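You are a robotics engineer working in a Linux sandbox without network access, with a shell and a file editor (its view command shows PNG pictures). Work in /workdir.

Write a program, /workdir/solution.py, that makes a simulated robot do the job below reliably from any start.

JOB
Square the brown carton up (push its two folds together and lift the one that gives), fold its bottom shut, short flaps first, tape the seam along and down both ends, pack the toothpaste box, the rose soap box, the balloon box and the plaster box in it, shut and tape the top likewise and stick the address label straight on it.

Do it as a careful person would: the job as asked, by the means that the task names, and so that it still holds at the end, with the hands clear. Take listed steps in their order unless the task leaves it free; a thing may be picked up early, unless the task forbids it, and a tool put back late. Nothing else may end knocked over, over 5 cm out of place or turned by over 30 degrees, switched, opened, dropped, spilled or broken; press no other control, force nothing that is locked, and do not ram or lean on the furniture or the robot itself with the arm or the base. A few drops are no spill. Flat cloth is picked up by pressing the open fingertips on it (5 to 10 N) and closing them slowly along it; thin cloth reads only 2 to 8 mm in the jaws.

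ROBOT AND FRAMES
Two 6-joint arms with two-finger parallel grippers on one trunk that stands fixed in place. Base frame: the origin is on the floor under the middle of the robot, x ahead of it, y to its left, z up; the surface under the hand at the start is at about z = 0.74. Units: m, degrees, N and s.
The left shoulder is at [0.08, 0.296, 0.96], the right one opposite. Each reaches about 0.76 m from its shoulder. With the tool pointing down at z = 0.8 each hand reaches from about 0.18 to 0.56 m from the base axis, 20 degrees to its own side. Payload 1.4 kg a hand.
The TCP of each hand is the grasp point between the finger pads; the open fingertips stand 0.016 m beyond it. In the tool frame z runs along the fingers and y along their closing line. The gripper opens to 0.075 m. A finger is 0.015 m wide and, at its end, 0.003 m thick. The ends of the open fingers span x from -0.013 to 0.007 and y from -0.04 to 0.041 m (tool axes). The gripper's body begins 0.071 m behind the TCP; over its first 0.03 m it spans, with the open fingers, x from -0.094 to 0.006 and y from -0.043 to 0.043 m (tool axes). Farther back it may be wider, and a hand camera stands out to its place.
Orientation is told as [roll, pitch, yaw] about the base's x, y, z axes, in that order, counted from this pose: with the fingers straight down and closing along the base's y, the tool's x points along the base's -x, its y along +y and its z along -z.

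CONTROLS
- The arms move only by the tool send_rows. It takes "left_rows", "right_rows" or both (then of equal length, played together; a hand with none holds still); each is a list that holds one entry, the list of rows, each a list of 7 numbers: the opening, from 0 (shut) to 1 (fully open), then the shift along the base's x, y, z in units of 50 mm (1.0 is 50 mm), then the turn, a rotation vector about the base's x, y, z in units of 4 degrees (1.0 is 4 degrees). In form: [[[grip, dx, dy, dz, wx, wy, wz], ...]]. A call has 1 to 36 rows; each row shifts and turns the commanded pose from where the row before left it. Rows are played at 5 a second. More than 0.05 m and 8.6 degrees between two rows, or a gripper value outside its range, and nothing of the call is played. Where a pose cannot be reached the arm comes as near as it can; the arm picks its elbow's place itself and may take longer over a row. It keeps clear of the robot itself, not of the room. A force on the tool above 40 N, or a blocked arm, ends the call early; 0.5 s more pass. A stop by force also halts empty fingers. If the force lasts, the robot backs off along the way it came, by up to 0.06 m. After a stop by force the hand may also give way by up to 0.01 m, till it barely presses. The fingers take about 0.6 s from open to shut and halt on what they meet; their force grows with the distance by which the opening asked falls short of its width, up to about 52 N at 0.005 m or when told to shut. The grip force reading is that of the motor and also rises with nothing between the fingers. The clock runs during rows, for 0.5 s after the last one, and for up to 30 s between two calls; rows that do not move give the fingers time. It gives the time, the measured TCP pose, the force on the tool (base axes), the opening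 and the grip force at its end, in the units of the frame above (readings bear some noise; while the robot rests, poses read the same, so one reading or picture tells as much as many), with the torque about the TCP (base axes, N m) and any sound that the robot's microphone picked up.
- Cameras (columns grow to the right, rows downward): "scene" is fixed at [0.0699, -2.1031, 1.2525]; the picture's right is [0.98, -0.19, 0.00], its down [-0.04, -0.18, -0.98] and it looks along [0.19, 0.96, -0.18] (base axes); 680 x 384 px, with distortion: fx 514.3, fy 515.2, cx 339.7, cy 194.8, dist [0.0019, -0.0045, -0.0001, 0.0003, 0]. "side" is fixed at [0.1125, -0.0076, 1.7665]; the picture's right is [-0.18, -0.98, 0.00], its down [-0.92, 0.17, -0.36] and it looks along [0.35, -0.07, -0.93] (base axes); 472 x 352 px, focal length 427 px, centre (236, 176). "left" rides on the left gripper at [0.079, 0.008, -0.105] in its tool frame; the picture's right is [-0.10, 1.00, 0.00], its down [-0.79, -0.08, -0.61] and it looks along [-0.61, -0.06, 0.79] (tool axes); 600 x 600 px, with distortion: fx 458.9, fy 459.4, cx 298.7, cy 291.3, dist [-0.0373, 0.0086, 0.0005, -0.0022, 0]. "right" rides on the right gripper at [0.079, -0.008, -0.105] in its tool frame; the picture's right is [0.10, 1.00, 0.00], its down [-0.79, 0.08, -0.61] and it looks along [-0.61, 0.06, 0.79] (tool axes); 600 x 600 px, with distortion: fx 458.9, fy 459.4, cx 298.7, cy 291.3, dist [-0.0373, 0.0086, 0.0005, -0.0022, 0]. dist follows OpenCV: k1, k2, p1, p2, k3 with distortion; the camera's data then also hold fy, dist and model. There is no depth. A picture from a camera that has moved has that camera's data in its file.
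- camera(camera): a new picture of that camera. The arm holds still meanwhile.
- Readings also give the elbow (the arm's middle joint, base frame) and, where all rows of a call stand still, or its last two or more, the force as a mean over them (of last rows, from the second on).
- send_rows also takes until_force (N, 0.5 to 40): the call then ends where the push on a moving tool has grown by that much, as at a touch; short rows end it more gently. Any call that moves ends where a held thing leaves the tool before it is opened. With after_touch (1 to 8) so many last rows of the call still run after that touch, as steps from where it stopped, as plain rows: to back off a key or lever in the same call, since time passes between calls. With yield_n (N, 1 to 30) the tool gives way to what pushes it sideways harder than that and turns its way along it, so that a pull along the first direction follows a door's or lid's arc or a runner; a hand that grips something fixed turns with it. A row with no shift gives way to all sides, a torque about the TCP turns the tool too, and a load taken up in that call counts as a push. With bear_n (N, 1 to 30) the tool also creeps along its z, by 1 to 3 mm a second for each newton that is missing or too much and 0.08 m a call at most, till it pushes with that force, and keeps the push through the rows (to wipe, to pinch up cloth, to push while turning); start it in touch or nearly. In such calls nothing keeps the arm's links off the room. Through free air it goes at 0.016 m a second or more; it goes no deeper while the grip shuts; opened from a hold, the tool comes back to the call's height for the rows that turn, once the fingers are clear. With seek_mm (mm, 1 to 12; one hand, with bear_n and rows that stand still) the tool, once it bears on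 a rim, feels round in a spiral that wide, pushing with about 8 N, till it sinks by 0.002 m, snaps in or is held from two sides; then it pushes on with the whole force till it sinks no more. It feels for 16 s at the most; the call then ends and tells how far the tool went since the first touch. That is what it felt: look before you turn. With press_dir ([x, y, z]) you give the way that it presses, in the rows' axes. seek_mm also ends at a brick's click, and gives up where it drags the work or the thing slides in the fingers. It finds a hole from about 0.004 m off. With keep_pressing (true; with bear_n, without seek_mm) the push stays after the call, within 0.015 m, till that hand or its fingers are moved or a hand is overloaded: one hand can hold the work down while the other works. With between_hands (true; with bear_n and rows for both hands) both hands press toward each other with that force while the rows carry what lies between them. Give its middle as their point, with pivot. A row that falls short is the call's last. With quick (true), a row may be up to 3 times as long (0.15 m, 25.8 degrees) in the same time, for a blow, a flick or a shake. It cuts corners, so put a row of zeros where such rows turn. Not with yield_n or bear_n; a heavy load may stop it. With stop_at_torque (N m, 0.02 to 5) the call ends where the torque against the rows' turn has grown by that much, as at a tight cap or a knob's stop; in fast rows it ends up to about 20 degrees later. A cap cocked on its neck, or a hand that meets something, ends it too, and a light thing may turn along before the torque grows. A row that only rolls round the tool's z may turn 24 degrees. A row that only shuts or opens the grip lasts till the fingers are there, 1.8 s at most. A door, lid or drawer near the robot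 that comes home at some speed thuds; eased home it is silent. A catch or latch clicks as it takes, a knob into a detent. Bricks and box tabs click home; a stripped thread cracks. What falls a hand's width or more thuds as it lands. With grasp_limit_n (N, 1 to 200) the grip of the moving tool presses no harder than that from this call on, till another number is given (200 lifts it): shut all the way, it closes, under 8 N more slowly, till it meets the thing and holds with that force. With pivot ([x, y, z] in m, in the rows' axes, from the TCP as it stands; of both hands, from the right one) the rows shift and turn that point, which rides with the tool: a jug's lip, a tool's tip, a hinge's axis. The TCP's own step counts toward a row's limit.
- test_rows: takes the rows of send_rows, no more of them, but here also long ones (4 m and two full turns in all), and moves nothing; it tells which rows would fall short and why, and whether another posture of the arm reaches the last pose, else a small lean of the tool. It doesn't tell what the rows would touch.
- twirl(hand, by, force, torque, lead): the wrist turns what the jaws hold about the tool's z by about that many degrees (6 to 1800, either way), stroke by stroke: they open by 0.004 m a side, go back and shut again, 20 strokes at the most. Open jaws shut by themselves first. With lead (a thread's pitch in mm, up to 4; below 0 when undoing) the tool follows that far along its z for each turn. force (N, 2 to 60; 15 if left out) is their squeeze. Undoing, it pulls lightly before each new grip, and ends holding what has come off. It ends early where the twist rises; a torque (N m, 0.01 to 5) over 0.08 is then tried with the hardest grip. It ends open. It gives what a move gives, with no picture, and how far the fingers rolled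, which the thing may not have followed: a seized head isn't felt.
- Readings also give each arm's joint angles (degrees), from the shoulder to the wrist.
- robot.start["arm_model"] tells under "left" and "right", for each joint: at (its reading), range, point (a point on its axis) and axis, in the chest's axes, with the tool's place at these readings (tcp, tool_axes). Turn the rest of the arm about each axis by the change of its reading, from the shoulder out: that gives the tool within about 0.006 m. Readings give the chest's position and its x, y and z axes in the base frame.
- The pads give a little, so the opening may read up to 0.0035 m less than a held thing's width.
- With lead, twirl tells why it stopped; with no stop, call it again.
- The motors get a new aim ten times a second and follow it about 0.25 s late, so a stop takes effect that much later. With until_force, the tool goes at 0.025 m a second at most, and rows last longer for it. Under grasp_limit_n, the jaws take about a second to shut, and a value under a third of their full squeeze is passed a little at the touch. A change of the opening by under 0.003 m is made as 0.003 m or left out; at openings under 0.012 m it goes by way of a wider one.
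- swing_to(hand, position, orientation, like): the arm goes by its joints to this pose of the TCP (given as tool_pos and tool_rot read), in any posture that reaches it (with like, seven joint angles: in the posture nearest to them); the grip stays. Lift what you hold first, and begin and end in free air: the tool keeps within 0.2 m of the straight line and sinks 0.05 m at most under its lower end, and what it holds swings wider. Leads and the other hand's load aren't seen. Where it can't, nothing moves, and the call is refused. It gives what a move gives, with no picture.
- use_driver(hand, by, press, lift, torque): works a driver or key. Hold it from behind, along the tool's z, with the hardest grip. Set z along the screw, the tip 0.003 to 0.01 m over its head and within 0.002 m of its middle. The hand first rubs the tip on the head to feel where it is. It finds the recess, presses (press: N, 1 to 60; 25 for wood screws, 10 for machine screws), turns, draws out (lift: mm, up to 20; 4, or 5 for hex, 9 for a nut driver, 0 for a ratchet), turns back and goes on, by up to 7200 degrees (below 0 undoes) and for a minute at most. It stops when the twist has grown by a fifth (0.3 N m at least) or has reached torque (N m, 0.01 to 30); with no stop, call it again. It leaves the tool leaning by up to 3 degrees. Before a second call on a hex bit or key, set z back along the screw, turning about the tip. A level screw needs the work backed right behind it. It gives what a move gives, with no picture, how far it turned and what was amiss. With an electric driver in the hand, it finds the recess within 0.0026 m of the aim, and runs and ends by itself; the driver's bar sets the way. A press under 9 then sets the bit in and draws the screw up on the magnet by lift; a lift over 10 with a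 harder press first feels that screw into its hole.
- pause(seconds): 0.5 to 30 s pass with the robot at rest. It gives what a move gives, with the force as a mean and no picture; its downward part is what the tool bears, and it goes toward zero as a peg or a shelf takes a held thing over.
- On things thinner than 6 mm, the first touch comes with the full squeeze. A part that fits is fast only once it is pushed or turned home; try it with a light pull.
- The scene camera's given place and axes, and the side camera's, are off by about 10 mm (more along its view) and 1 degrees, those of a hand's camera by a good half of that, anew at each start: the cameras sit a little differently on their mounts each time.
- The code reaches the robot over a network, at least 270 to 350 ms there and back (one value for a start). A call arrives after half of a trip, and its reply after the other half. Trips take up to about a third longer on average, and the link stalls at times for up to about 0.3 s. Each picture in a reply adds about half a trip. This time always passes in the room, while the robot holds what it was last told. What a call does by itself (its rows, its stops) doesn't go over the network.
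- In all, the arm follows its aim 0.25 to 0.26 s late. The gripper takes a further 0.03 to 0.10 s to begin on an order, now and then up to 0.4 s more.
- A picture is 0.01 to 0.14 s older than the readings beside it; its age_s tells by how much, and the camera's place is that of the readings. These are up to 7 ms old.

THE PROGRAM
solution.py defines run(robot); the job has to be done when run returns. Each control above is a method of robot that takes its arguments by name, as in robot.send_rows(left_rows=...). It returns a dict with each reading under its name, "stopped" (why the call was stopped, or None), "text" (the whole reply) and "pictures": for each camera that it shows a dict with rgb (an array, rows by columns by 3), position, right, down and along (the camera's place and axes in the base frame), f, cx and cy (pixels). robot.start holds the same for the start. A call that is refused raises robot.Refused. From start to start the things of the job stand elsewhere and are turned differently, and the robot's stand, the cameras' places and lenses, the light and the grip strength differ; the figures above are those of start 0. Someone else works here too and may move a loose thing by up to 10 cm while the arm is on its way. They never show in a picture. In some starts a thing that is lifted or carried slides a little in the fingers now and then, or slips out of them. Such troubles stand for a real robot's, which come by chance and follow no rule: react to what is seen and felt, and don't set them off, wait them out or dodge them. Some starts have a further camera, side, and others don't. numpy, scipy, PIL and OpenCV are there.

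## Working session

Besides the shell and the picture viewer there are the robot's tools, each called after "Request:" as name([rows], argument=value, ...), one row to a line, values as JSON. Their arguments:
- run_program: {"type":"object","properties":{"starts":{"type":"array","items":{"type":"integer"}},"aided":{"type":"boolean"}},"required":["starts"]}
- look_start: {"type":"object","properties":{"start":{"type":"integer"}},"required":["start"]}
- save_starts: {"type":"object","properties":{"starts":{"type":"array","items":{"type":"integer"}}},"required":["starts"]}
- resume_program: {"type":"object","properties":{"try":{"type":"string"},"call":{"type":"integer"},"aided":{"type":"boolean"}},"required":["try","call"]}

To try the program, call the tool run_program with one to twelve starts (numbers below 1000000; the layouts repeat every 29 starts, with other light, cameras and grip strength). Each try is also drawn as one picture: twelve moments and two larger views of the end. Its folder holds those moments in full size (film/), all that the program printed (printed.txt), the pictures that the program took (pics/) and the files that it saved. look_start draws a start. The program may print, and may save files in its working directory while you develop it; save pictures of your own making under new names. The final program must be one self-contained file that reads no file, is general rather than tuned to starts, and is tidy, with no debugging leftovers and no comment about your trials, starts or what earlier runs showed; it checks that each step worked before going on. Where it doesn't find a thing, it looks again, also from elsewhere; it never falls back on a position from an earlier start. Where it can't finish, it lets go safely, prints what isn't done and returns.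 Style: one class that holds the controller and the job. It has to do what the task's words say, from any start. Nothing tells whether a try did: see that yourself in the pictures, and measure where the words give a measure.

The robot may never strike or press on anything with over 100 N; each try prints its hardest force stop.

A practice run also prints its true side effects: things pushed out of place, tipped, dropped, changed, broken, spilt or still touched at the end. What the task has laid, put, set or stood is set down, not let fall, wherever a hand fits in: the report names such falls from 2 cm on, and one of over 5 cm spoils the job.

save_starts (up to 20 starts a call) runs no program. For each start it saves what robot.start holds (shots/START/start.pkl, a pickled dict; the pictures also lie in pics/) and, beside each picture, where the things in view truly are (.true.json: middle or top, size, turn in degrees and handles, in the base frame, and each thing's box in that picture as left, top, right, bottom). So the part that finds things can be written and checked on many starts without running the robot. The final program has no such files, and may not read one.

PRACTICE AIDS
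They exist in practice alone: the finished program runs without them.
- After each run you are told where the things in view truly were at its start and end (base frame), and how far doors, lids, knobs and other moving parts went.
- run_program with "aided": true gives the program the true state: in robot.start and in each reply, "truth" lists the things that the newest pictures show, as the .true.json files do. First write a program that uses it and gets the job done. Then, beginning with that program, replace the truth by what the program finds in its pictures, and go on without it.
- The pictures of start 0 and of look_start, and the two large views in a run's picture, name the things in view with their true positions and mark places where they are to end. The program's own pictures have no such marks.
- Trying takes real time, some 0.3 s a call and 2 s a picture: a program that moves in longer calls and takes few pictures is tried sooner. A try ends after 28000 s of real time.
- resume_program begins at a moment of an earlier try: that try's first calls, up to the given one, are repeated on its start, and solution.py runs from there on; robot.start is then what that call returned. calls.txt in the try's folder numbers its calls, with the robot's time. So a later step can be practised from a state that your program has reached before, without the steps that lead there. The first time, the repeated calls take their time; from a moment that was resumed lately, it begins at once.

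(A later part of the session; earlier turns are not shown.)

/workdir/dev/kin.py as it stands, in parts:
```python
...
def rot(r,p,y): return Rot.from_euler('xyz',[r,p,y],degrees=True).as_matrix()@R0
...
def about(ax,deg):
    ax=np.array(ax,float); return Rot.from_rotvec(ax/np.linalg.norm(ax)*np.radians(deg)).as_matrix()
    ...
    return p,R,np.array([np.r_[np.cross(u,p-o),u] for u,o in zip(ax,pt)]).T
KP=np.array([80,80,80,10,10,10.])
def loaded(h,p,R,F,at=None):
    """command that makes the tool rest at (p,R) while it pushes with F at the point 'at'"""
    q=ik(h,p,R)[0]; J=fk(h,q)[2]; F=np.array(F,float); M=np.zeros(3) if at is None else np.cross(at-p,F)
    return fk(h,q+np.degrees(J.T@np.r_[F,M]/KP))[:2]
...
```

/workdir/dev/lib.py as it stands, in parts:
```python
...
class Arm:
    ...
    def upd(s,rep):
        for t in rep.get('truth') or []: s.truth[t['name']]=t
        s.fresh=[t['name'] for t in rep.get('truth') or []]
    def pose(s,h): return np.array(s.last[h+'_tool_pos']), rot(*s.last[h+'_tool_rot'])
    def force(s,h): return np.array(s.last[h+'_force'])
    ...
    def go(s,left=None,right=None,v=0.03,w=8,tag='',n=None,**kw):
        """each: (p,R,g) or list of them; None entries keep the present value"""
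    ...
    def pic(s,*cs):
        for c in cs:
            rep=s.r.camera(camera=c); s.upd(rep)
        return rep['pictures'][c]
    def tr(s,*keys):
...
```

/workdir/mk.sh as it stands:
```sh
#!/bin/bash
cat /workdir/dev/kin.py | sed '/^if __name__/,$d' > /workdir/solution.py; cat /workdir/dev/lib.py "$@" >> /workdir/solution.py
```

```bash
cd /workdir; sed -i 's/KP=np.array(\[80,80,80,10,10,10.\])/KP=np.array([400,400,500,14,14,14.])/' dev/kin.py
cat > dev/e3.py <<'E'
def run(robot):
    c=Arm(robot); c.pic('side'); c.tr('wall')
    t=c.truth['brown carton inside']; a=np.radians(t['yaw']+180); u=np.array([np.cos(a),np.sin(a),0]); ez=np.array([0,0,1.]); v=np.cross(u,ez)
    O=np.array(t['top'])+0.045*v; O[2]=0.74
    P=lambda U,V,Z: O+U*u+V*v+Z*ez
    yaw=t['yaw']+90
    def tip(h,p,R,F=0,D=0):
        a,b=loaded(h,p-0.016*R[:,2],R,F*u*(1 if h=='right' else -1)-D*ez,p); return a,b,0
    def zt(h): p,R=c.pose(h); return (p+0.016*R[:,2])[2]-0.74
    first=True
    for rl,rr in ((14,14),(5,20),(20,5),(5,5)):
        print('=====',rl,rr)
        RL=about(v,-rl)@rot(0,-15,yaw); RR=about(v,rr)@rot(0,-15,yaw)
        if first:
            c.go(left=tip('left',P(0.135,-0.01,0.08),RL),right=tip('right',P(-0.305,-0.01,0.08),RR)); first=False
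            c.go(left=tip('left',P(0.135,-0.01,0.015),RL),right=tip('right',P(-0.305,-0.01,0.015),RR))
            c.go(left=tip('left',P(0.135,-0.01,-0.01),RL),until_force=5,v=0.003); zl=zt('left')
            c.go(right=tip('right',P(-0.305,-0.01,-0.01),RR),until_force=5,v=0.003); zr=zt('right'); print(zl,zr)
        c.go(left=tip('left',P(0.135,-0.01,zl+0.001),RL),right=tip('right',P(-0.305,-0.01,zr+0.001),RR),v=0.01)
        c.go(left=tip('left',P(0.126,-0.01,zl),RL,0,0),right=tip('right',P(-0.296,-0.01,zr),RR,0,0),v=0.01)
        for F in (6,14,24):
            c.dbg=F==24
            c.go(left=tip('left',P(0.126,-0.01,zl),RL,F,6),right=tip('right',P(-0.296,-0.01,zr),RR,F,0),v=0.008,w=3,tag=f'F{F}'); c.tr('right wall','inside')
            if abs(c.force('left')[1])<F/3: c.pic('left','right'); return
        c.dbg=False
        for z in (0.012,0.025):
            c.go(right=tip('right',P(-0.295,-0.01,zr+z),RR,F),v=0.004,tag=f'z{z}'); c.tr('right wall','inside')
        if c.truth['brown carton right wall']['now']>4: break
        c.go(right=tip('right',P(-0.295,-0.01,zr+0.003),RR,F),v=0.008)
    c.pic('right','left','side')
E
./mk.sh dev/e3.py
```

```text
(no output)
```

Request:
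run_program(starts=[3], aided=true)

```text
start 3: the program ran to its end; ended at 48 s after 31 calls; force stops 0; side effects: sa carton is still touched; sa carton right is still touched; picture: runs/010_start3/film.png
truly, at the start (base frame, m): toothpaste box middle [0.31, 0.191, 0.756], turned 104.0 degrees; brown carton inside top [0.405, -0.005, 0.828], turned -90.0 degrees; rose soap box middle [0.419, 0.245, 0.755], turned 168.0 degrees; balloon box middle [0.351, 0.367, 0.758], turned 138.0 degrees; plaster box middle [0.335, -0.37, 0.753], turned -93.0 degrees; address label middle [0.535, 0.24, 0.815], turned -90.0 degrees; blue tape gun middle [0.484, -0.441, 0.769], turned 10.0 degrees; brown carton right bottom flap middle [0.36, -0.21, 0.745], turned to -0.0 degrees (shut 90.0, open 0.0); brown carton back bottom flap middle [0.356, -0.175, 0.752], turned to 0.0 degrees (shut 90.0, open 0.0); brown carton right wall middle [0.45, -0.21, 0.745], turned to 2.0 degrees (shut 90.0, open 0.0); brown carton back wall middle [0.45, -0.175, 0.752], turned to 178.0 degrees (shut 90.0, open 0.0); brown carton right top flap middle [0.54, -0.21, 0.745], turned to -0.0 degrees (shut 90.0, open 0.0); brown carton back top flap middle [0.544, -0.175, 0.752], turned to 0.0 degrees (shut 90.0, open 0.0)
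truly, at the end (base frame, m): brown carton middle [0.448, -0.003, 0.742], turned -91.0 degrees; toothpaste box middle [0.31, 0.191, 0.756], turned 104.0 degrees; brown carton inside top [0.404, -0.002, 0.829], turned -91.0 degrees; rose soap box middle [0.419, 0.245, 0.755], turned 168.0 degrees; balloon box middle [0.351, 0.367, 0.758], turned 138.0 degrees; plaster box middle [0.335, -0.37, 0.753], turned -93.0 degrees; address label middle [0.535, 0.24, 0.815], turned -90.0 degrees; brown carton right wall middle [0.446, -0.207, 0.757], turned to 10.6 degrees (shut 90.0, open 0.0); brown carton left wall middle [0.449, 0.034, 0.761], turned to 10.6 degrees (shut 90.0, open 0.0); brown carton left bottom flap middle [0.359, 0.035, 0.761], turned to 0.0 degrees (shut 90.0, open 0.0); brown carton right bottom flap middle [0.356, -0.205, 0.757], turned to -0.0 degrees (shut 90.0, open 0.0); brown carton back wall middle [0.446, -0.17, 0.777], turned to 169.4 degrees (shut 90.0, open 0.0); brown carton right top flap middle [0.536, -0.208, 0.757], turned to 0.0 degrees (shut 90.0, open 0.0); brown carton left top flap middle [0.539, 0.033, 0.761], turned to 0.0 degrees (shut 90.0, open 0.0); brown carton front bottom flap middle [0.355, -0.001, 0.742], turned to 0.1 degrees (shut 90.0, open 0.0); brown carton back bottom flap middle [0.352, -0.168, 0.777], turned to 0.0 degrees (shut 90.0, open 0.0)
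truly, parts that move: brown carton right bottom flap turns from 90 (shut) to 0 (open) degrees: -0 at the start, -0 to -0 on the way, -0 at the end; brown carton back bottom flap turns from 90 (shut) to 0 (open) degrees: 0 at the start, 0 to 0 on the way, 0 at the end; brown carton right wall turns from 90 (shut) to 0 (open) degrees: 2 at the start, 2 to 10.6 on the way, 10.6 at the end; brown carton back wall turns from 90 (shut) to 0 (open) degrees: 178 at the start, 169.4 to 178 on the way, 169.4 at the end; brown carton right top flap turns from 90 (shut) to 0 (open) degrees: -0 at the start, -0 to -0 on the way, 0 at the end; brown carton back top flap turns from 90 (shut) to 0 (open) degrees: 0 at the start, 0 to 0 on the way, 0 at the end; brown carton left wall turns from 90 (shut) to 0 (open) degrees: 2 at the start, 2 to 10.6 on the way, 10.6 at the end; brown carton left bottom flap turns from 90 (shut) to 0 (open) degrees: 0 at the start, 0 to 0 on the way, 0 at the end
tau [ 6.74 -1.03 -3.1  -2.07 -2.82  0.86]
30.0 F24 r at [ 0.4314 -0.2934  0.7572] [ 25 -13  -5] err [ 11.1 -43.5 -20.3] F [0.2, -18.0, 3.1] w 0.0
      dq [  1.3   0.1  -0.1   3.4 -12.4   4.1] tau [ 6.69  1.82  1.97  0.84 -2.73  0.73]
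   T C inside:[0.406, -0.003, 0.829] y-91.0 tNone | C right wall:2.0
31.6 z0.012 r at [ 0.4309 -0.293   0.7678] [ 25 -14  -5] err [ 10.5 -44.  -21.7] F [0.6, -18.4, -1.6] w 0.0
   T C inside:[0.406, -0.001, 0.832] y-91.0 tNone | C right wall:2.0
33.3 z0.025 r at [ 0.4312 -0.2928  0.7823] [ 25 -14  -5] err [ 10.7 -43.8 -20.2] F [-0.3, -17.6, -1.1] w 0.0
   T C inside:[0.406, 0.002, 0.836] y-91.0 tNone | C right wall:2.0
34.7  r at [ 0.4311 -0.2935  0.7602] [ 25 -13  -5] err [ 10.7 -44.5 -20.3] F [-2.2, -17.2, 0.1] w 0.0
===== 20 5
37.4  l at [0.4346 0.1339 0.7564] [-20 -14   6] err [-1.3 -1.4 -0.3] F [1.5, -0.1, -0.7] w 0.0
37.4  r at [ 0.4339 -0.3122  0.7567] [  6 -15  -1] err [-2.  -0.9  1.2] F [0.7, -0.2, -0.8] w 0.0
38.4  l at [0.4344 0.1253 0.7559] [-20 -14   5] err [-1.5 -1.   0.2] F [-1.2, 0.4, -0.1] w 0.0
38.4  r at [ 0.4329 -0.303   0.755 ] [  5 -15  -1] err [-3.  -0.7  0.5] F [1.2, -0.7, -0.1] w 0.0
39.7 F6 l at [0.4333 0.1221 0.7553] [-22 -14   5] err [ 0.8  4.9 -1.3] F [1.1, 2.8, 4.1] w 0.0
39.7 F6 r at [ 0.4328 -0.2955  0.7544] [  7 -15  -1] err [-1.8 -9.  -1.6] F [0.3, -1.6, 2.1] w 0.0
   T C inside:[0.404, -0.002, 0.829] y-91.0 tNone | C right wall:2.0
41.1 F14 l at [0.4331 0.1202 0.756 ] [-22 -14   5] err [-1.2 22.3 -9.9] F [-2.4, 8.9, 1.9] w 0.0
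41.1 F14 r at [ 0.4329 -0.2932  0.7544] [  8 -15  -1] err [  0.7 -27.5  -5.4] F [1.0, -9.2, 2.0] w 0.0
   T C inside:[0.403, -0.002, 0.829] y-91.0 tNone | C right wall:2.0
42.8 F24 l at [0.4334 0.1179 0.7572] [-23 -14   4] err [ -1.4  42.6 -22.5] F [-2.2, 17.5, -0.5] w 0.0
      dq [  0.9   0.1  -0.6  -4.8 -12.    3.8] tau [ 6.16 -1.67 -3.09 -1.69 -2.58  0.78]
42.8 F24 r at [ 0.432  -0.2903  0.755 ] [  9 -15  -1] err [  3.6 -49.8 -12.2] F [1.4, -17.6, -0.4] w 0.0
      dq [  1.2   0.4  -0.8   1.4 -13.8   4.7] tau [ 6.47  0.23  0.75  0.44 -2.96  0.86]
   T C inside:[0.403, -0.002, 0.829] y-91.0 tNone | C right wall:2.1
44.4 z0.012 r at [ 0.4331 -0.2897  0.7662] [  9 -15  -1] err [  4.6 -50.2 -13.1] F [-0.4, -17.3, -1.0] w 0.0
   T C inside:[0.404, -0.002, 0.829] y-91.0 tNone | C right wall:5.8
46.0 z0.025 r at [ 0.4338 -0.2884  0.7801] [  9 -15  -1] err [  5.3 -48.9 -12.2] F [-0.2, -15.3, -0.1] w 0.0
   T C inside:[0.404, -0.002, 0.829] y-91.0 tNone | C right wall:10.5
```

```bash
cd /workdir
sed -i 's/KP=np.array(\[400,400,500,14,14,14.\])/KP=np.array([300,400,400,14,12,11.])/' dev/kin.py
cat > dev/e5.py <<'E'
def run(robot):
    c=Arm(robot); c.pic('side'); c.tr('wall')
    t=c.truth['brown carton inside']; a=np.radians(t['yaw']+180); u=np.array([np.cos(a),np.sin(a),0]); ez=np.array([0,0,1.]); v=np.cross(u,ez)
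    O=np.array(t['top'])+0.045*v; O[2]=0.74
    P=lambda U,V,Z: O+U*u+V*v+Z*ez
    yaw=t['yaw']+90
    def tip(h,p,R,F=0,D=0):
        a,b=loaded(h,p-0.016*R[:,2],R,F*u*(1 if h=='right' else -1)-D*ez,p); return a,b,0
    def zt(h): p,R=c.pose(h); return (p+0.016*R[:,2])[2]-0.74
    RL=lambda r: about(v,-r)@rot(0,-15,yaw); RR=lambda r: about(v,r)@rot(0,-15,yaw)
    rl,rr=20,2
    c.go(left=tip('left',P(0.135,-0.01,0.08),RL(rl)),right=tip('right',P(-0.305,-0.01,0.08),RR(rr)))
    c.go(left=tip('left',P(0.135,-0.01,0.015),RL(rl)),right=tip('right',P(-0.305,-0.01,0.015),RR(rr)))
    c.go(left=tip('left',P(0.135,-0.01,-0.01),RL(rl)),until_force=5,v=0.003); zl=zt('left')
    c.go(right=tip('right',P(-0.305,-0.01,-0.01),RR(rr)),until_force=5,v=0.003); zr=zt('right'); print(zl,zr)
    c.go(left=tip('left',P(0.126,-0.01,zl),RL(rl),0,0),right=tip('right',P(-0.296,-0.01,zr),RR(rr),0,0),v=0.01)
    for F in (8,18):
        c.go(left=tip('left',P(0.123,-0.01,zl),RL(rl),F,6),right=tip('right',P(-0.293,-0.01,zr),RR(rr),F,0),v=0.008,w=3,tag=f'F{F}'); c.tr('right wall')
    for th,F in ((6,18),(12,14),(20,8),(30,5),(45,3),(60,2),(75,1.5),(90,1.5),(100,1.5)):
        r=np.radians(th); k=min(1,th/80)
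        c.go(left=tip('left',P(0.123,-0.01,zl),RL(rl+20*k*k),F,6),right=tip('right',P(-0.124-0.17*np.cos(r),-0.01,zr+0.17*np.sin(r)-0.006-0.02*k*k),RR(rr+28*k*k),F),v=0.008,w=3,tag=f'th{th}'); c.tr('right wall','inside')
        if th in (45,90): c.pic('side')
    c.pic('right','left','side')
    c.go(right=tip('right',P(-0.20,-0.01,0.15),RR(30)),v=0.008); c.tr('right wall','inside')
    c.go(right=tip('right',P(-0.29,-0.01,0.16),RR(30)),v=0.008); c.tr('right wall','inside')
    for i in range(3): c.upd(robot.pause(seconds=10)); c.tr('right wall','inside')
    c.pic('side','scene'); c.tr('carton')
E
./mk.sh dev/e5.py
```

```text
(no output)
```

Request:
run_program(starts=[3], aided=true)

```text
start 3: the program ran to its end; ended at 72 s after 29 calls; force stops 2, the hardest at 46 N; side effects: sa label feed is still touched; picture: runs/011_start3/film.png
truly, at the start (base frame, m): toothpaste box middle [0.31, 0.191, 0.756], turned 104.0 degrees; brown carton inside top [0.405, -0.005, 0.828], turned -90.0 degrees; rose soap box middle [0.419, 0.245, 0.755], turned 168.0 degrees; balloon box middle [0.351, 0.367, 0.758], turned 138.0 degrees; plaster box middle [0.335, -0.37, 0.753], turned -93.0 degrees; address label middle [0.535, 0.24, 0.815], turned -90.0 degrees; blue tape gun middle [0.484, -0.441, 0.769], turned 10.0 degrees; brown carton right bottom flap middle [0.36, -0.21, 0.745], turned to -0.0 degrees (shut 90.0, open 0.0); brown carton back bottom flap middle [0.356, -0.175, 0.752], turned to 0.0 degrees (shut 90.0, open 0.0); brown carton right wall middle [0.45, -0.21, 0.745], turned to 2.0 degrees (shut 90.0, open 0.0); brown carton back wall middle [0.45, -0.175, 0.752], turned to 178.0 degrees (shut 90.0, open 0.0); brown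 carton right top flap middle [0.54, -0.21, 0.745], turned to -0.0 degrees (shut 90.0, open 0.0); brown carton back top flap middle [0.544, -0.175, 0.752], turned to 0.0 degrees (shut 90.0, open 0.0)
truly, at the end (base frame, m): brown carton middle [0.444, -0.01, 0.742], turned -88.0 degrees; toothpaste box middle [0.31, 0.191, 0.756], turned 104.0 degrees; brown carton inside top [0.4, -0.012, 0.828], turned -88.0 degrees; rose soap box middle [0.419, 0.245, 0.755], turned 168.0 degrees; balloon box middle [0.351, 0.367, 0.758], turned 138.0 degrees; plaster box middle [0.335, -0.37, 0.753], turned -93.0 degrees; address label middle [0.535, 0.24, 0.815], turned -90.0 degrees; brown carton left wall middle [0.443, 0.042, 0.795], turned to 36.1 degrees (shut 90.0, open 0.0); brown carton left bottom flap middle [0.353, 0.039, 0.795], turned to 0.0 degrees (shut 90.0, open 0.0); brown carton left top flap middle [0.532, 0.045, 0.795], turned to 0.0 degrees (shut 90.0, open 0.0); brown carton front bottom flap middle [0.351, -0.014, 0.742], turned to 0.4 degrees (shut 90.0, open 0.0); brown carton right wall middle [0.451, -0.2, 0.792], turned to 36.1 degrees (shut 90.0, open 0.0); brown carton front top flap middle [0.538, -0.007, 0.742], turned to 0.5 degrees (shut 90.0, open 0.0); brown carton back wall middle [0.449, -0.147, 0.846], turned to 143.9 degrees (shut 90.0, open 0.0); brown carton right bottom flap middle [0.361, -0.203, 0.792], turned to -0.0 degrees (shut 90.0, open 0.0); label feeder middle [0.561, 0.24, 0.777], turned -90.0 degrees
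truly, parts that move: brown carton right bottom flap turns from 90 (shut) to 0 (open) degrees: -0 at the start, -0 to -0 on the way, -0 at the end; brown carton back bottom flap turns from 90 (shut) to 0 (open) degrees: 0 at the start, 0 to 0 on the way, 0 at the end; brown carton right wall turns from 90 (shut) to 0 (open) degrees: 2 at the start, 2 to 100.5 on the way, 36.1 at the end; brown carton back wall turns from 90 (shut) to 0 (open) degrees: 178 at the start, 79.5 to 178 on the way, 143.9 at the end; brown carton right top flap turns from 90 (shut) to 0 (open) degrees: -0 at the start, -0 to -0 on the way, -0 at the end; brown carton back top flap turns from 90 (shut) to 0 (open) degrees: 0 at the start, 0 to 0 on the way, 0 at the end; brown carton left wall turns from 90 (shut) to 0 (open) degrees: 2 at the start, 2 to 100.5 on the way, 36.1 at the end; brown carton left bottom flap turns from 90 (shut) to 0 (open) degrees: 0 at the start, 0 to 0 on the way, 0 at the end
1  0.8571] [  6 -16  -1] err [  4.1 -28.2  -5.5] F [0.3, -7.8, 1.5] w 0.0
   T C inside:[0.407, 0.01, 0.843] y-90.0 tNone | C right wall:21.0
25.2 th60 l at [0.4325 0.1308 0.7535] [-29 -14   5] err [1.7 1.7 4.2] F [-12.7, -0.2, 18.8] w 0.0
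25.2 th60 r at [ 0.4396 -0.2315  0.8804] [ 15 -16  -4] err [  4.1 -18.6  -3.8] F [0.5, -8.3, 6.9] w 0.0
   T C inside:[0.406, -0.001, 0.829] y-89.0 tNone | C right wall:52.0
27.0 th75 l at [0.4301 0.1248 0.7596] [-39 -13   6] err [-1.2 -7.6 13.2] F [-21.9, 0.2, 32.7] w 0.0
27.0 th75 r at [ 0.436  -0.1812  0.8899] [ 27 -14  -7] err [ 0.5 -5.1 -4. ] F [0.3, -1.2, -0.4] w 0.0
   T C inside:[0.404, -0.016, 0.836] y-89.0 tNone | C right wall:78.1
28.5 th90 l at [0.4308 0.1222 0.7662] [-41 -14   5] err [0. 0. 0.] F [-10.9, 1.7, 13.7] w 0.0007
28.5 th90 r at [ 0.4362 -0.1737  0.8886] [ 27 -14  -7] err [0. 0. 0.] F [1.1, -1.0, 0.9] w 0.0
   STOP stopped in row 3 (left hand): the force on the tool passed its limit at 44 N (the readings are from after the stop); the commanded pose is now the mea
   >> stops so far: 1, the hardest at 44 N
   T C inside:[0.404, -0.018, 0.838] y-90.0 tNone | C right wall:81.5
31.2 th100 l at [0.4295 0.1221 0.7668] [-42 -14   4] err [0. 0. 0.] F [-10.1, 3.0, 15.1] w 0.0026
31.2 th100 r at [ 0.4339 -0.1317  0.8917] [ 29 -13  -7] err [0. 0. 0.] F [0.6, -1.4, -0.1] w 0.0
   STOP stopped in row 8 (left hand): the force on the tool passed its limit at 46 N (the readings are from after the stop); the commanded pose is now the mea
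   >> stops so far: 2, the hardest at 46 N
   T C inside:[0.402, -0.018, 0.841] y-90.0 tNone | C right wall:100.5
35.6  r at [ 0.4363 -0.2118  0.9038] [ 31 -13  -8] err [0.4 0.9 0.4] F [-2.9, 0.1, -1.4] w 0.0
   >> stops so far: 2, the hardest at 46 N
   T C inside:[0.406, -0.011, 0.85] y-92.0 tNone | C right wall:65.1
38.9  r at [ 0.436  -0.3021  0.915 ] [ 31 -13  -8] err [0.1 0.6 1.6] F [-1.2, 0.3, 0.2] w 0.0
   >> stops so far: 2, the hardest at 46 N
   T C inside:[0.4, -0.012, 0.828] y-88.0 tNone | C right wall:36.1
   T C inside:[0.4, -0.012, 0.828] y-88.0 tNone | C right wall:36.1
   T C inside:[0.4, -0.012, 0.828] y-88.0 tNone | C right wall:36.1
   T C inside:[0.4, -0.012, 0.828] y-88.0 tNone | C right wall:36.1
   T C:[0.444, -0.01, 0.742] y-88.0 t0 | C inside:[0.4, -0.012, 0.828] y-88.0 tNone | C left wall:36.1 | C left bottom flap:0.0 | C left top flap:0.0 | C front bottom flap:0.4 | C right wall:36.1 | C front top flap:0.5 | C back wall:143.9 | C right bottom flap:-0.0
```

```bash
cd /workdir; R=$(ls -d runs/* | tail -1); sed -n 10,32p $R/printed.txt | cut -c1-125 | sed 's/ w 0.0//'
```

```text
0.0011870822620780874 -0.002259750814701089
11.8  l at [0.4357 0.1264 0.7555] [-21 -14   5] err [-0.2  0.1 -0.2] F [-0.7, 0.7, 0.8]
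11.8  r at [ 0.4348 -0.3064  0.7527] [  1 -15   0] err [-1.1 -4.9 -0.5] F [-2.7, -2.5, 5.3]
13.5 F8 l at [0.4325 0.1202 0.756 ] [-22 -13   5] err [ 0.7 13.6 -3.5] F [0.2, 6.9, 3.3]
13.5 F8 r at [ 0.4359 -0.2938  0.754 ] [  3 -15   0] err [  1.1 -20.6  -1.2] F [0.8, -8.4, 0.4]
   T C right wall:2.0
15.1 F18 l at [0.4319 0.1174 0.7571] [-22 -14   4] err [  0.4  38.2 -16.9] F [1.0, 18.3, 6.3]
15.1 F18 r at [ 0.4361 -0.291   0.7535] [  4 -15   0] err [  4.1 -48.7  -8. ] F [2.1, -18.3, 1.7]
   T C right wall:2.0
16.4 th6 l at [0.4323 0.118  0.7569] [-22 -14   4] err [  0.9  38.7 -17.1] F [0.3, 15.5, 5.5]
16.4 th6 r at [ 0.4371 -0.2906  0.7639] [  4 -15   0] err [  5.2 -48.1  -9.4] F [0.3, -15.1, 0.1]
   T C inside:[0.406, -0.003, 0.828] y-90.0 tNone | C right wall:5.4
17.8 th12 l at [0.4321 0.1191 0.7563] [-22 -13   4] err [  0.4  28.8 -11.6] F [-0.6, 12.0, 5.7]
17.8 th12 r at [ 0.4378 -0.2892  0.7813] [  5 -15   0] err [  4.5 -37.1  -6.5] F [-0.8, -11.7, 0.2]
   T C inside:[0.406, -0.003, 0.828] y-90.0 tNone | C right wall:11.4
19.2 th20 l at [0.4326 0.1213 0.7556] [-22 -13   5] err [ 1.  13.7 -3.8] F [-1.2, 5.4, 3.8]
19.2 th20 r at [ 0.4382 -0.288   0.8028] [  4 -15  -1] err [  3.4 -23.4  -4. ] F [1.6, -8.0, -0.1]
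   T C inside:[0.406, 0.002, 0.834] y-90.0 tNone | C right wall:12.1
20.8 th30 l at [0.4324 0.1228 0.755 ] [-24 -13   6] err [ 1.3  5.8 -0.3] F [0.5, 2.4, 2.7]
20.8 th30 r at [ 0.4382 -0.2848  0.8266] [  5 -15   0] err [  2.9 -22.6  -4.6] F [0.2, -7.4, 0.2]
   T C inside:[0.406, 0.007, 0.841] y-90.0 tNone | C right wall:11.9
22.7 th45 l at [0.4327 0.1257 0.7545] [-26 -13   6] err [1.9 1.3 2.5] F [-1.0, 2.6, 4.9]
22.7 th45 r at [ 0.4396 -0.2711  0.8571] [  6 -16  -1] err [  4.1 -28.2  -5.5] F [0.3, -7.8, 1.5]
```

```bash
cd /workdir
cat > dev/e6.py <<'E'
def square(c,robot,top):
    c.pic('side')
    t=c.truth['brown carton inside']; a=np.radians(t['yaw']+180); u=np.array([np.cos(a),np.sin(a),0]); ez=np.array([0,0,1.]); v=np.cross(u,ez)
    O=np.array(t['top'])+0.045*v; O[2]=0.74
    P=lambda U,V,Z: O+U*u+V*v+Z*ez
    yaw=t['yaw']+90
    def tip(h,p,R,F=0,D=0):
        a,b=loaded(h,p-0.016*R[:,2],R,F*u*(1 if h=='right' else -1)-D*ez,p); return a,b,0
    def zt(h): p,R=c.pose(h); return (p+0.016*R[:,2])[2]-0.74
    RL=lambda r: about(v,-r)@rot(0,-15,yaw); RR=lambda r: about(v,r)@rot(0,-15,yaw)
    rl,rr=20,2
    c.go(left=tip('left',P(0.135,-0.01,0.08),RL(rl)),right=tip('right',P(-0.305,-0.01,0.08),RR(rr)))
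    c.go(left=tip('left',P(0.135,-0.01,0.015),RL(rl)),right=tip('right',P(-0.305,-0.01,0.015),RR(rr)))
    c.go(left=tip('left',P(0.135,-0.01,-0.01),RL(rl)),until_force=5,v=0.003); zl=zt('left')
    c.go(right=tip('right',P(-0.305,-0.01,-0.01),RR(rr)),until_force=5,v=0.003); zr=zt('right'); print(zl,zr)
    c.go(left=tip('left',P(0.126,-0.01,zl),RL(rl),0,0),right=tip('right',P(-0.296,-0.01,zr),RR(rr),0,0),v=0.01)
    for F in (8,18):
        c.go(left=tip('left',P(0.123,-0.01,zl),RL(rl),F,4),right=tip('right',P(-0.293,-0.01,zr),RR(rr),F,0),v=0.008,w=3,tag=f'F{F}'); c.tr('right wall')
    for th,F in ((6,18),(12,16),(20,13),(30,9),(45,6),(60,4),(75,3),(90,2),(105,1.5),(115,1)):
        r=np.radians(th); k=min(1,th/90); sh=0.11*(1-np.cos(min(r,np.pi/2)))
        dz=0.006+0.006*k
        c.go(left=tip('left',P(0.123-sh,-0.01,zl),RL(rl+max(0,th-45)*0.5),F,3),right=tip('right',P(-0.124-0.17*np.cos(r)-sh-0.012*k,-0.01,zr+0.17*np.sin(r)-dz),RR(rr-22*k),F,F*np.sin(r)*0.17/(0.24+0.17*np.cos(r))),v=0.008,w=3,tag=f'th{th}'); c.tr('right wall','inside')
        if th in (90,115): c.pic('side','left')
    c.go(left=[tip('left',P(0.09,-0.01,zl+0.01),RL(50)),tip('left',P(0.12,-0.01,0.1),RL(30)),tip('left',P(0.2,-0.01,0.2),RL(10))]); c.tr('right wall','inside')
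    for th in top:
        r=np.radians(th)
        c.go(right=tip('right',P(-0.124-0.17*np.cos(r)-sh-0.012,-0.01,zr+0.17*np.sin(r)-dz),RR(rr-22),0,2),v=0.008,w=3,tag=f'th{th}'); c.tr('right wall','inside')
    c.go(right=[tip('right',P(-0.124-0.17*np.cos(r)-sh-0.012,-0.01,zr+0.17*np.sin(r)-dz),RR(rr-22)) for r in np.radians([140,120,100,80])],v=0.01); c.tr('right wall','inside')
    c.go(right=tip('right',P(-0.3,-0.01,0.22),RR(10))); c.tr('right wall','inside')
    return P,u,v
def run(robot):
    c=Arm(robot); square(c,robot,(130,140,150))
    c.pic('side','scene'); c.tr('carton')
E
./mk.sh dev/e6.py
```

```text
(no output)
```

Request:
run_program(starts=[3], aided=true)

```text
start 3: the program ran to its end; ended at 49 s after 30 calls; force stops 6, the hardest at 49 N; side effects: sa label feed is still touched; picture: runs/012_start3/film.png
truly, at the start (base frame, m): toothpaste box middle [0.31, 0.191, 0.756], turned 104.0 degrees; brown carton inside top [0.405, -0.005, 0.828], turned -90.0 degrees; rose soap box middle [0.419, 0.245, 0.755], turned 168.0 degrees; balloon box middle [0.351, 0.367, 0.758], turned 138.0 degrees; plaster box middle [0.335, -0.37, 0.753], turned -93.0 degrees; address label middle [0.535, 0.24, 0.815], turned -90.0 degrees; blue tape gun middle [0.484, -0.441, 0.769], turned 10.0 degrees; brown carton right bottom flap middle [0.36, -0.21, 0.745], turned to -0.0 degrees (shut 90.0, open 0.0); brown carton back bottom flap middle [0.356, -0.175, 0.752], turned to 0.0 degrees (shut 90.0, open 0.0); brown carton right wall middle [0.45, -0.21, 0.745], turned to 2.0 degrees (shut 90.0, open 0.0); brown carton back wall middle [0.45, -0.175, 0.752], turned to 178.0 degrees (shut 90.0, open 0.0); brown carton right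 top flap middle [0.54, -0.21, 0.745], turned to -0.0 degrees (shut 90.0, open 0.0); brown carton back top flap middle [0.544, -0.175, 0.752], turned to 0.0 degrees (shut 90.0, open 0.0)
truly, at the end (base frame, m): brown carton middle [0.45, -0.021, 0.742], turned -90.0 degrees; toothpaste box middle [0.31, 0.191, 0.756], turned 104.0 degrees; brown carton inside top [0.405, -0.021, 0.828], turned -90.0 degrees; rose soap box middle [0.419, 0.245, 0.755], turned 168.0 degrees; balloon box middle [0.351, 0.367, 0.758], turned 138.0 degrees; plaster box middle [0.335, -0.37, 0.753], turned -93.0 degrees; address label middle [0.535, 0.24, 0.815], turned -90.0 degrees; brown carton left wall middle [0.45, 0.014, 0.75], turned to 2.7 degrees (shut 90.0, open 0.0); brown carton left bottom flap middle [0.36, 0.015, 0.75], turned to -0.0 degrees (shut 90.0, open 0.0); brown carton left top flap middle [0.54, 0.014, 0.75], turned to 0.1 degrees (shut 90.0, open 0.0); brown carton front bottom flap middle [0.356, -0.02, 0.742], turned to 0.4 degrees (shut 90.0, open 0.0); brown carton front top flap middle [0.544, -0.021, 0.742], turned to 0.0 degrees (shut 90.0, open 0.0); label feeder middle [0.561, 0.24, 0.777], turned -90.0 degrees; brown carton right wall middle [0.449, -0.226, 0.746], turned to 2.7 degrees (shut 90.0, open 0.0); brown carton back wall middle [0.449, -0.191, 0.754], turned to 177.3 degrees (shut 90.0, open 0.0); blue tape gun middle [0.484, -0.441, 0.769], turned 10.0 degrees
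truly, parts that move: brown carton right bottom flap turns from 90 (shut) to 0 (open) degrees: -0 at the start, -0 to 0.3 on the way, 0.2 at the end; brown carton back bottom flap turns from 90 (shut) to 0 (open) degrees: 0 at the start, 0 to 0.2 on the way, 0.2 at the end; brown carton right wall turns from 90 (shut) to 0 (open) degrees: 2 at the start, 2 to 26 on the way, 2.7 at the end; brown carton back wall turns from 90 (shut) to 0 (open) degrees: 178 at the start, 154.1 to 178 on the way, 177.3 at the end; brown carton right top flap turns from 90 (shut) to 0 (open) degrees: -0 at the start, -0.3 to 0.2 on the way, 0.2 at the end; brown carton back top flap turns from 90 (shut) to 0 (open) degrees: 0 at the start, 0 to 0.1 on the way, 0.1 at the end; brown carton left wall turns from 90 (shut) to 0 (open) degrees: 2 at the start, 2 to 26 on the way, 2.7 at the end; brown carton left bottom flap turns from 90 (shut) to 0 (open) degrees: 0 at the start, -0.1 to 0 on the way, -0 at the end
9.2] w 0.0
30.5 th105 r at [ 0.4377 -0.2378  0.8945] [-14 -15   4] err [0. 0. 0.] F [0.3, 0.8, 0.6] w 0.0
   STOP stopped in row 5 (left hand): the force on the tool passed its limit at 49 N (the readings are from after the stop); the commanded pose is now the mea
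   >> stops so far: 4, the hardest at 49 N
   T C inside:[0.405, -0.011, 0.828] y-90.0 tNone | C right wall:2.6
32.3 th115 l at [0.4316 0.1171 0.7551] [-22 -13   7] err [0. 0. 0.] F [-0.8, 6.0, 9.7] w 0.0
32.3 th115 r at [ 0.438  -0.2214  0.8944] [-15 -15   4] err [0. 0. 0.] F [0.6, 0.8, -0.2] w 0.0
   STOP stopped in row 5 (left hand): the force on the tool passed its limit at 44 N (the readings are from after the stop); the commanded pose is now the mea
   >> stops so far: 5, the hardest at 49 N
   T C inside:[0.405, -0.011, 0.828] y-90.0 tNone | C right wall:2.6
34.9  l at [0.4326 0.1097 0.7636] [-36 -12   9] err [0. 0. 0.] F [-4.3, 0.6, 5.5] w 0.0002
   STOP stopped in row 4 (left hand): the force on the tool passed its limit at 48 N (the readings are from after the stop); the commanded pose is now the mea
   >> stops so far: 6, the hardest at 49 N
   T C inside:[0.405, -0.021, 0.828] y-90.0 tNone | C right wall:2.7
38.1 th130 r at [ 0.4364 -0.1342  0.8699] [-20 -14   5] err [1.  0.6 0.9] F [-1.7, -2.1, -0.7] w 0.0
   >> stops so far: 6, the hardest at 49 N
   T C inside:[0.405, -0.021, 0.828] y-90.0 tNone | C right wall:2.7
39.8 th140 r at [ 0.4352 -0.1135  0.8497] [-20 -14   5] err [-0.2  0.4  1.7] F [-1.5, -1.9, -0.6] w 0.0
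   >> stops so far: 6, the hardest at 49 N
   T C inside:[0.405, -0.021, 0.828] y-90.0 tNone | C right wall:2.7
41.5 th150 r at [ 0.4342 -0.0972  0.8254] [-20 -14   5] err [-1.2 -0.3  1.7] F [-0.9, -1.4, 0.0] w 0.0
   >> stops so far: 6, the hardest at 49 N
   T C inside:[0.405, -0.021, 0.828] y-90.0 tNone | C right wall:2.7
46.7  r at [ 0.4353 -0.2758  0.908 ] [-21 -14   5] err [-0.6 -0.6  0.2] F [-0.4, 0.6, -1.1] w 0.0
   >> stops so far: 6, the hardest at 49 N
   T C inside:[0.405, -0.021, 0.828] y-90.0 tNone | C right wall:2.7
48.3  r at [ 0.4361 -0.3069  0.9757] [ 10 -15  -3] err [0.2 0.8 0.5] F [-2.6, 0.2, -1.1] w 0.0
   >> stops so far: 6, the hardest at 49 N
   T C inside:[0.405, -0.021, 0.828] y-90.0 tNone | C right wall:2.7
   T C:[0.45, -0.021, 0.742] y-90.0 t0 | C inside:[0.405, -0.021, 0.828] y-90.0 tNone | C left wall:2.7 | C left bottom flap:-0.0 | C left top flap:0.1 | C front bottom flap:0.4 | C front top flap:0.0 | C right wall:2.7 | C back wall:177.3
```

```bash
cd /workdir; R=$(ls -d runs/* | tail -1); grep -v 'stops so' $R/printed.txt | sed -n 14,40p | cut -c1-115 | sed 's/ w 0.0//'
```

```text
   T C right wall:2.0
15.0 F18 l at [0.4324 0.1174 0.7571] [-22 -14   5] err [ -0.5  40.2 -19.2] F [1.6, 17.9, 3.2]
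15.0 F18 r at [ 0.4361 -0.291   0.7535] [  4 -15   0] err [  4.1 -48.7  -8.1] F [0.3, -18.3, 3.1]
   T C right wall:2.0
16.2 th6 l at [0.4323 0.1175 0.7572] [-22 -14   4] err [ -1.3  41.9 -20.3] F [-1.5, 17.7, 2.9]
16.2 th6 r at [ 0.4363 -0.2904  0.7635] [  3 -15   1] err [  4.2 -47.2  -8. ] F [0.1, -17.1, -0.2]
   T C inside:[0.405, -0.003, 0.828] y-90.0 tNone | C right wall:5.3
17.4 th12 l at [0.4323 0.1178 0.7571] [-22 -14   4] err [ -1.8  38.8 -17.3] F [1.9, 16.1, 3.0]
17.4 th12 r at [ 0.4369 -0.2888  0.7809] [  2 -15   1] err [  3.9 -40.3  -5.1] F [-0.1, -15.3, 0.6]
   T C inside:[0.406, -0.003, 0.828] y-90.0 tNone | C right wall:11.3
18.9 th20 l at [0.4326 0.1166 0.7566] [-21 -14   4] err [ -1.9  33.9 -13.3] F [1.6, 14.0, 6.2]
18.9 th20 r at [ 0.437  -0.2862  0.8018] [  0 -15   1] err [  2.8 -30.3  -3.5] F [0.7, -10.5, 0.0]
   T C inside:[0.406, -0.004, 0.828] y-90.0 tNone | C right wall:18.4
20.5 th30 l at [0.4321 0.1152 0.7556] [-19 -14   4] err [-2.7 29.6 -8.6] F [-1.5, 15.7, 11.0]
20.5 th30 r at [ 0.4362 -0.2808  0.8266] [ -2 -15   2] err [  0.8 -16.3  -2.5] F [-1.5, -6.9, 1.1]
   T C inside:[0.406, -0.005, 0.83] y-90.0 tNone | C right wall:26.0
22.3 th45 l at [0.4317 0.1128 0.7548] [-15 -14   3] err [-3.  36.2 -5.5] F [-3.3, 18.5, 22.1]
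22.3 th45 r at [ 0.4368 -0.2762  0.8595] [ -6 -15   2] err [  0.6 -11.   -2.4] F [-2.8, -4.2, -0.1]
   T C inside:[0.406, 0.003, 0.842] y-90.0 tNone | C right wall:23.3
23.7 th60 l at [0.432  0.1153 0.7558] [-14 -14   3] err [0. 0. 0.] F [-0.8, 2.5, 6.8]
23.7 th60 r at [ 0.4359 -0.2784  0.8706] [-10 -15   3] err [0. 0. 0.] F [1.9, 0.3, 0.6]
   STOP stopped in row 4 (left hand): the force on the tool passed its limit at 44 N (the readings are from after t
   T C inside:[0.405, -0.012, 0.83] y-90.0 tNone | C right wall:4.8
25.9 th75 l at [0.432  0.1154 0.7559] [-16 -14   4] err [0. 0. 0.] F [2.3, 1.4, 6.1]
25.9 th75 r at [ 0.438  -0.2616  0.8825] [-10 -15   3] err [0. 0. 0.] F [0.4, 0.3, 0.3]
   STOP stopped in row 6 (left hand): the force on the tool passed its limit at 44 N (the readings are from after t
   T C inside:[0.405, -0.011, 0.828] y-90.0 tNone | C right wall:2.6
```

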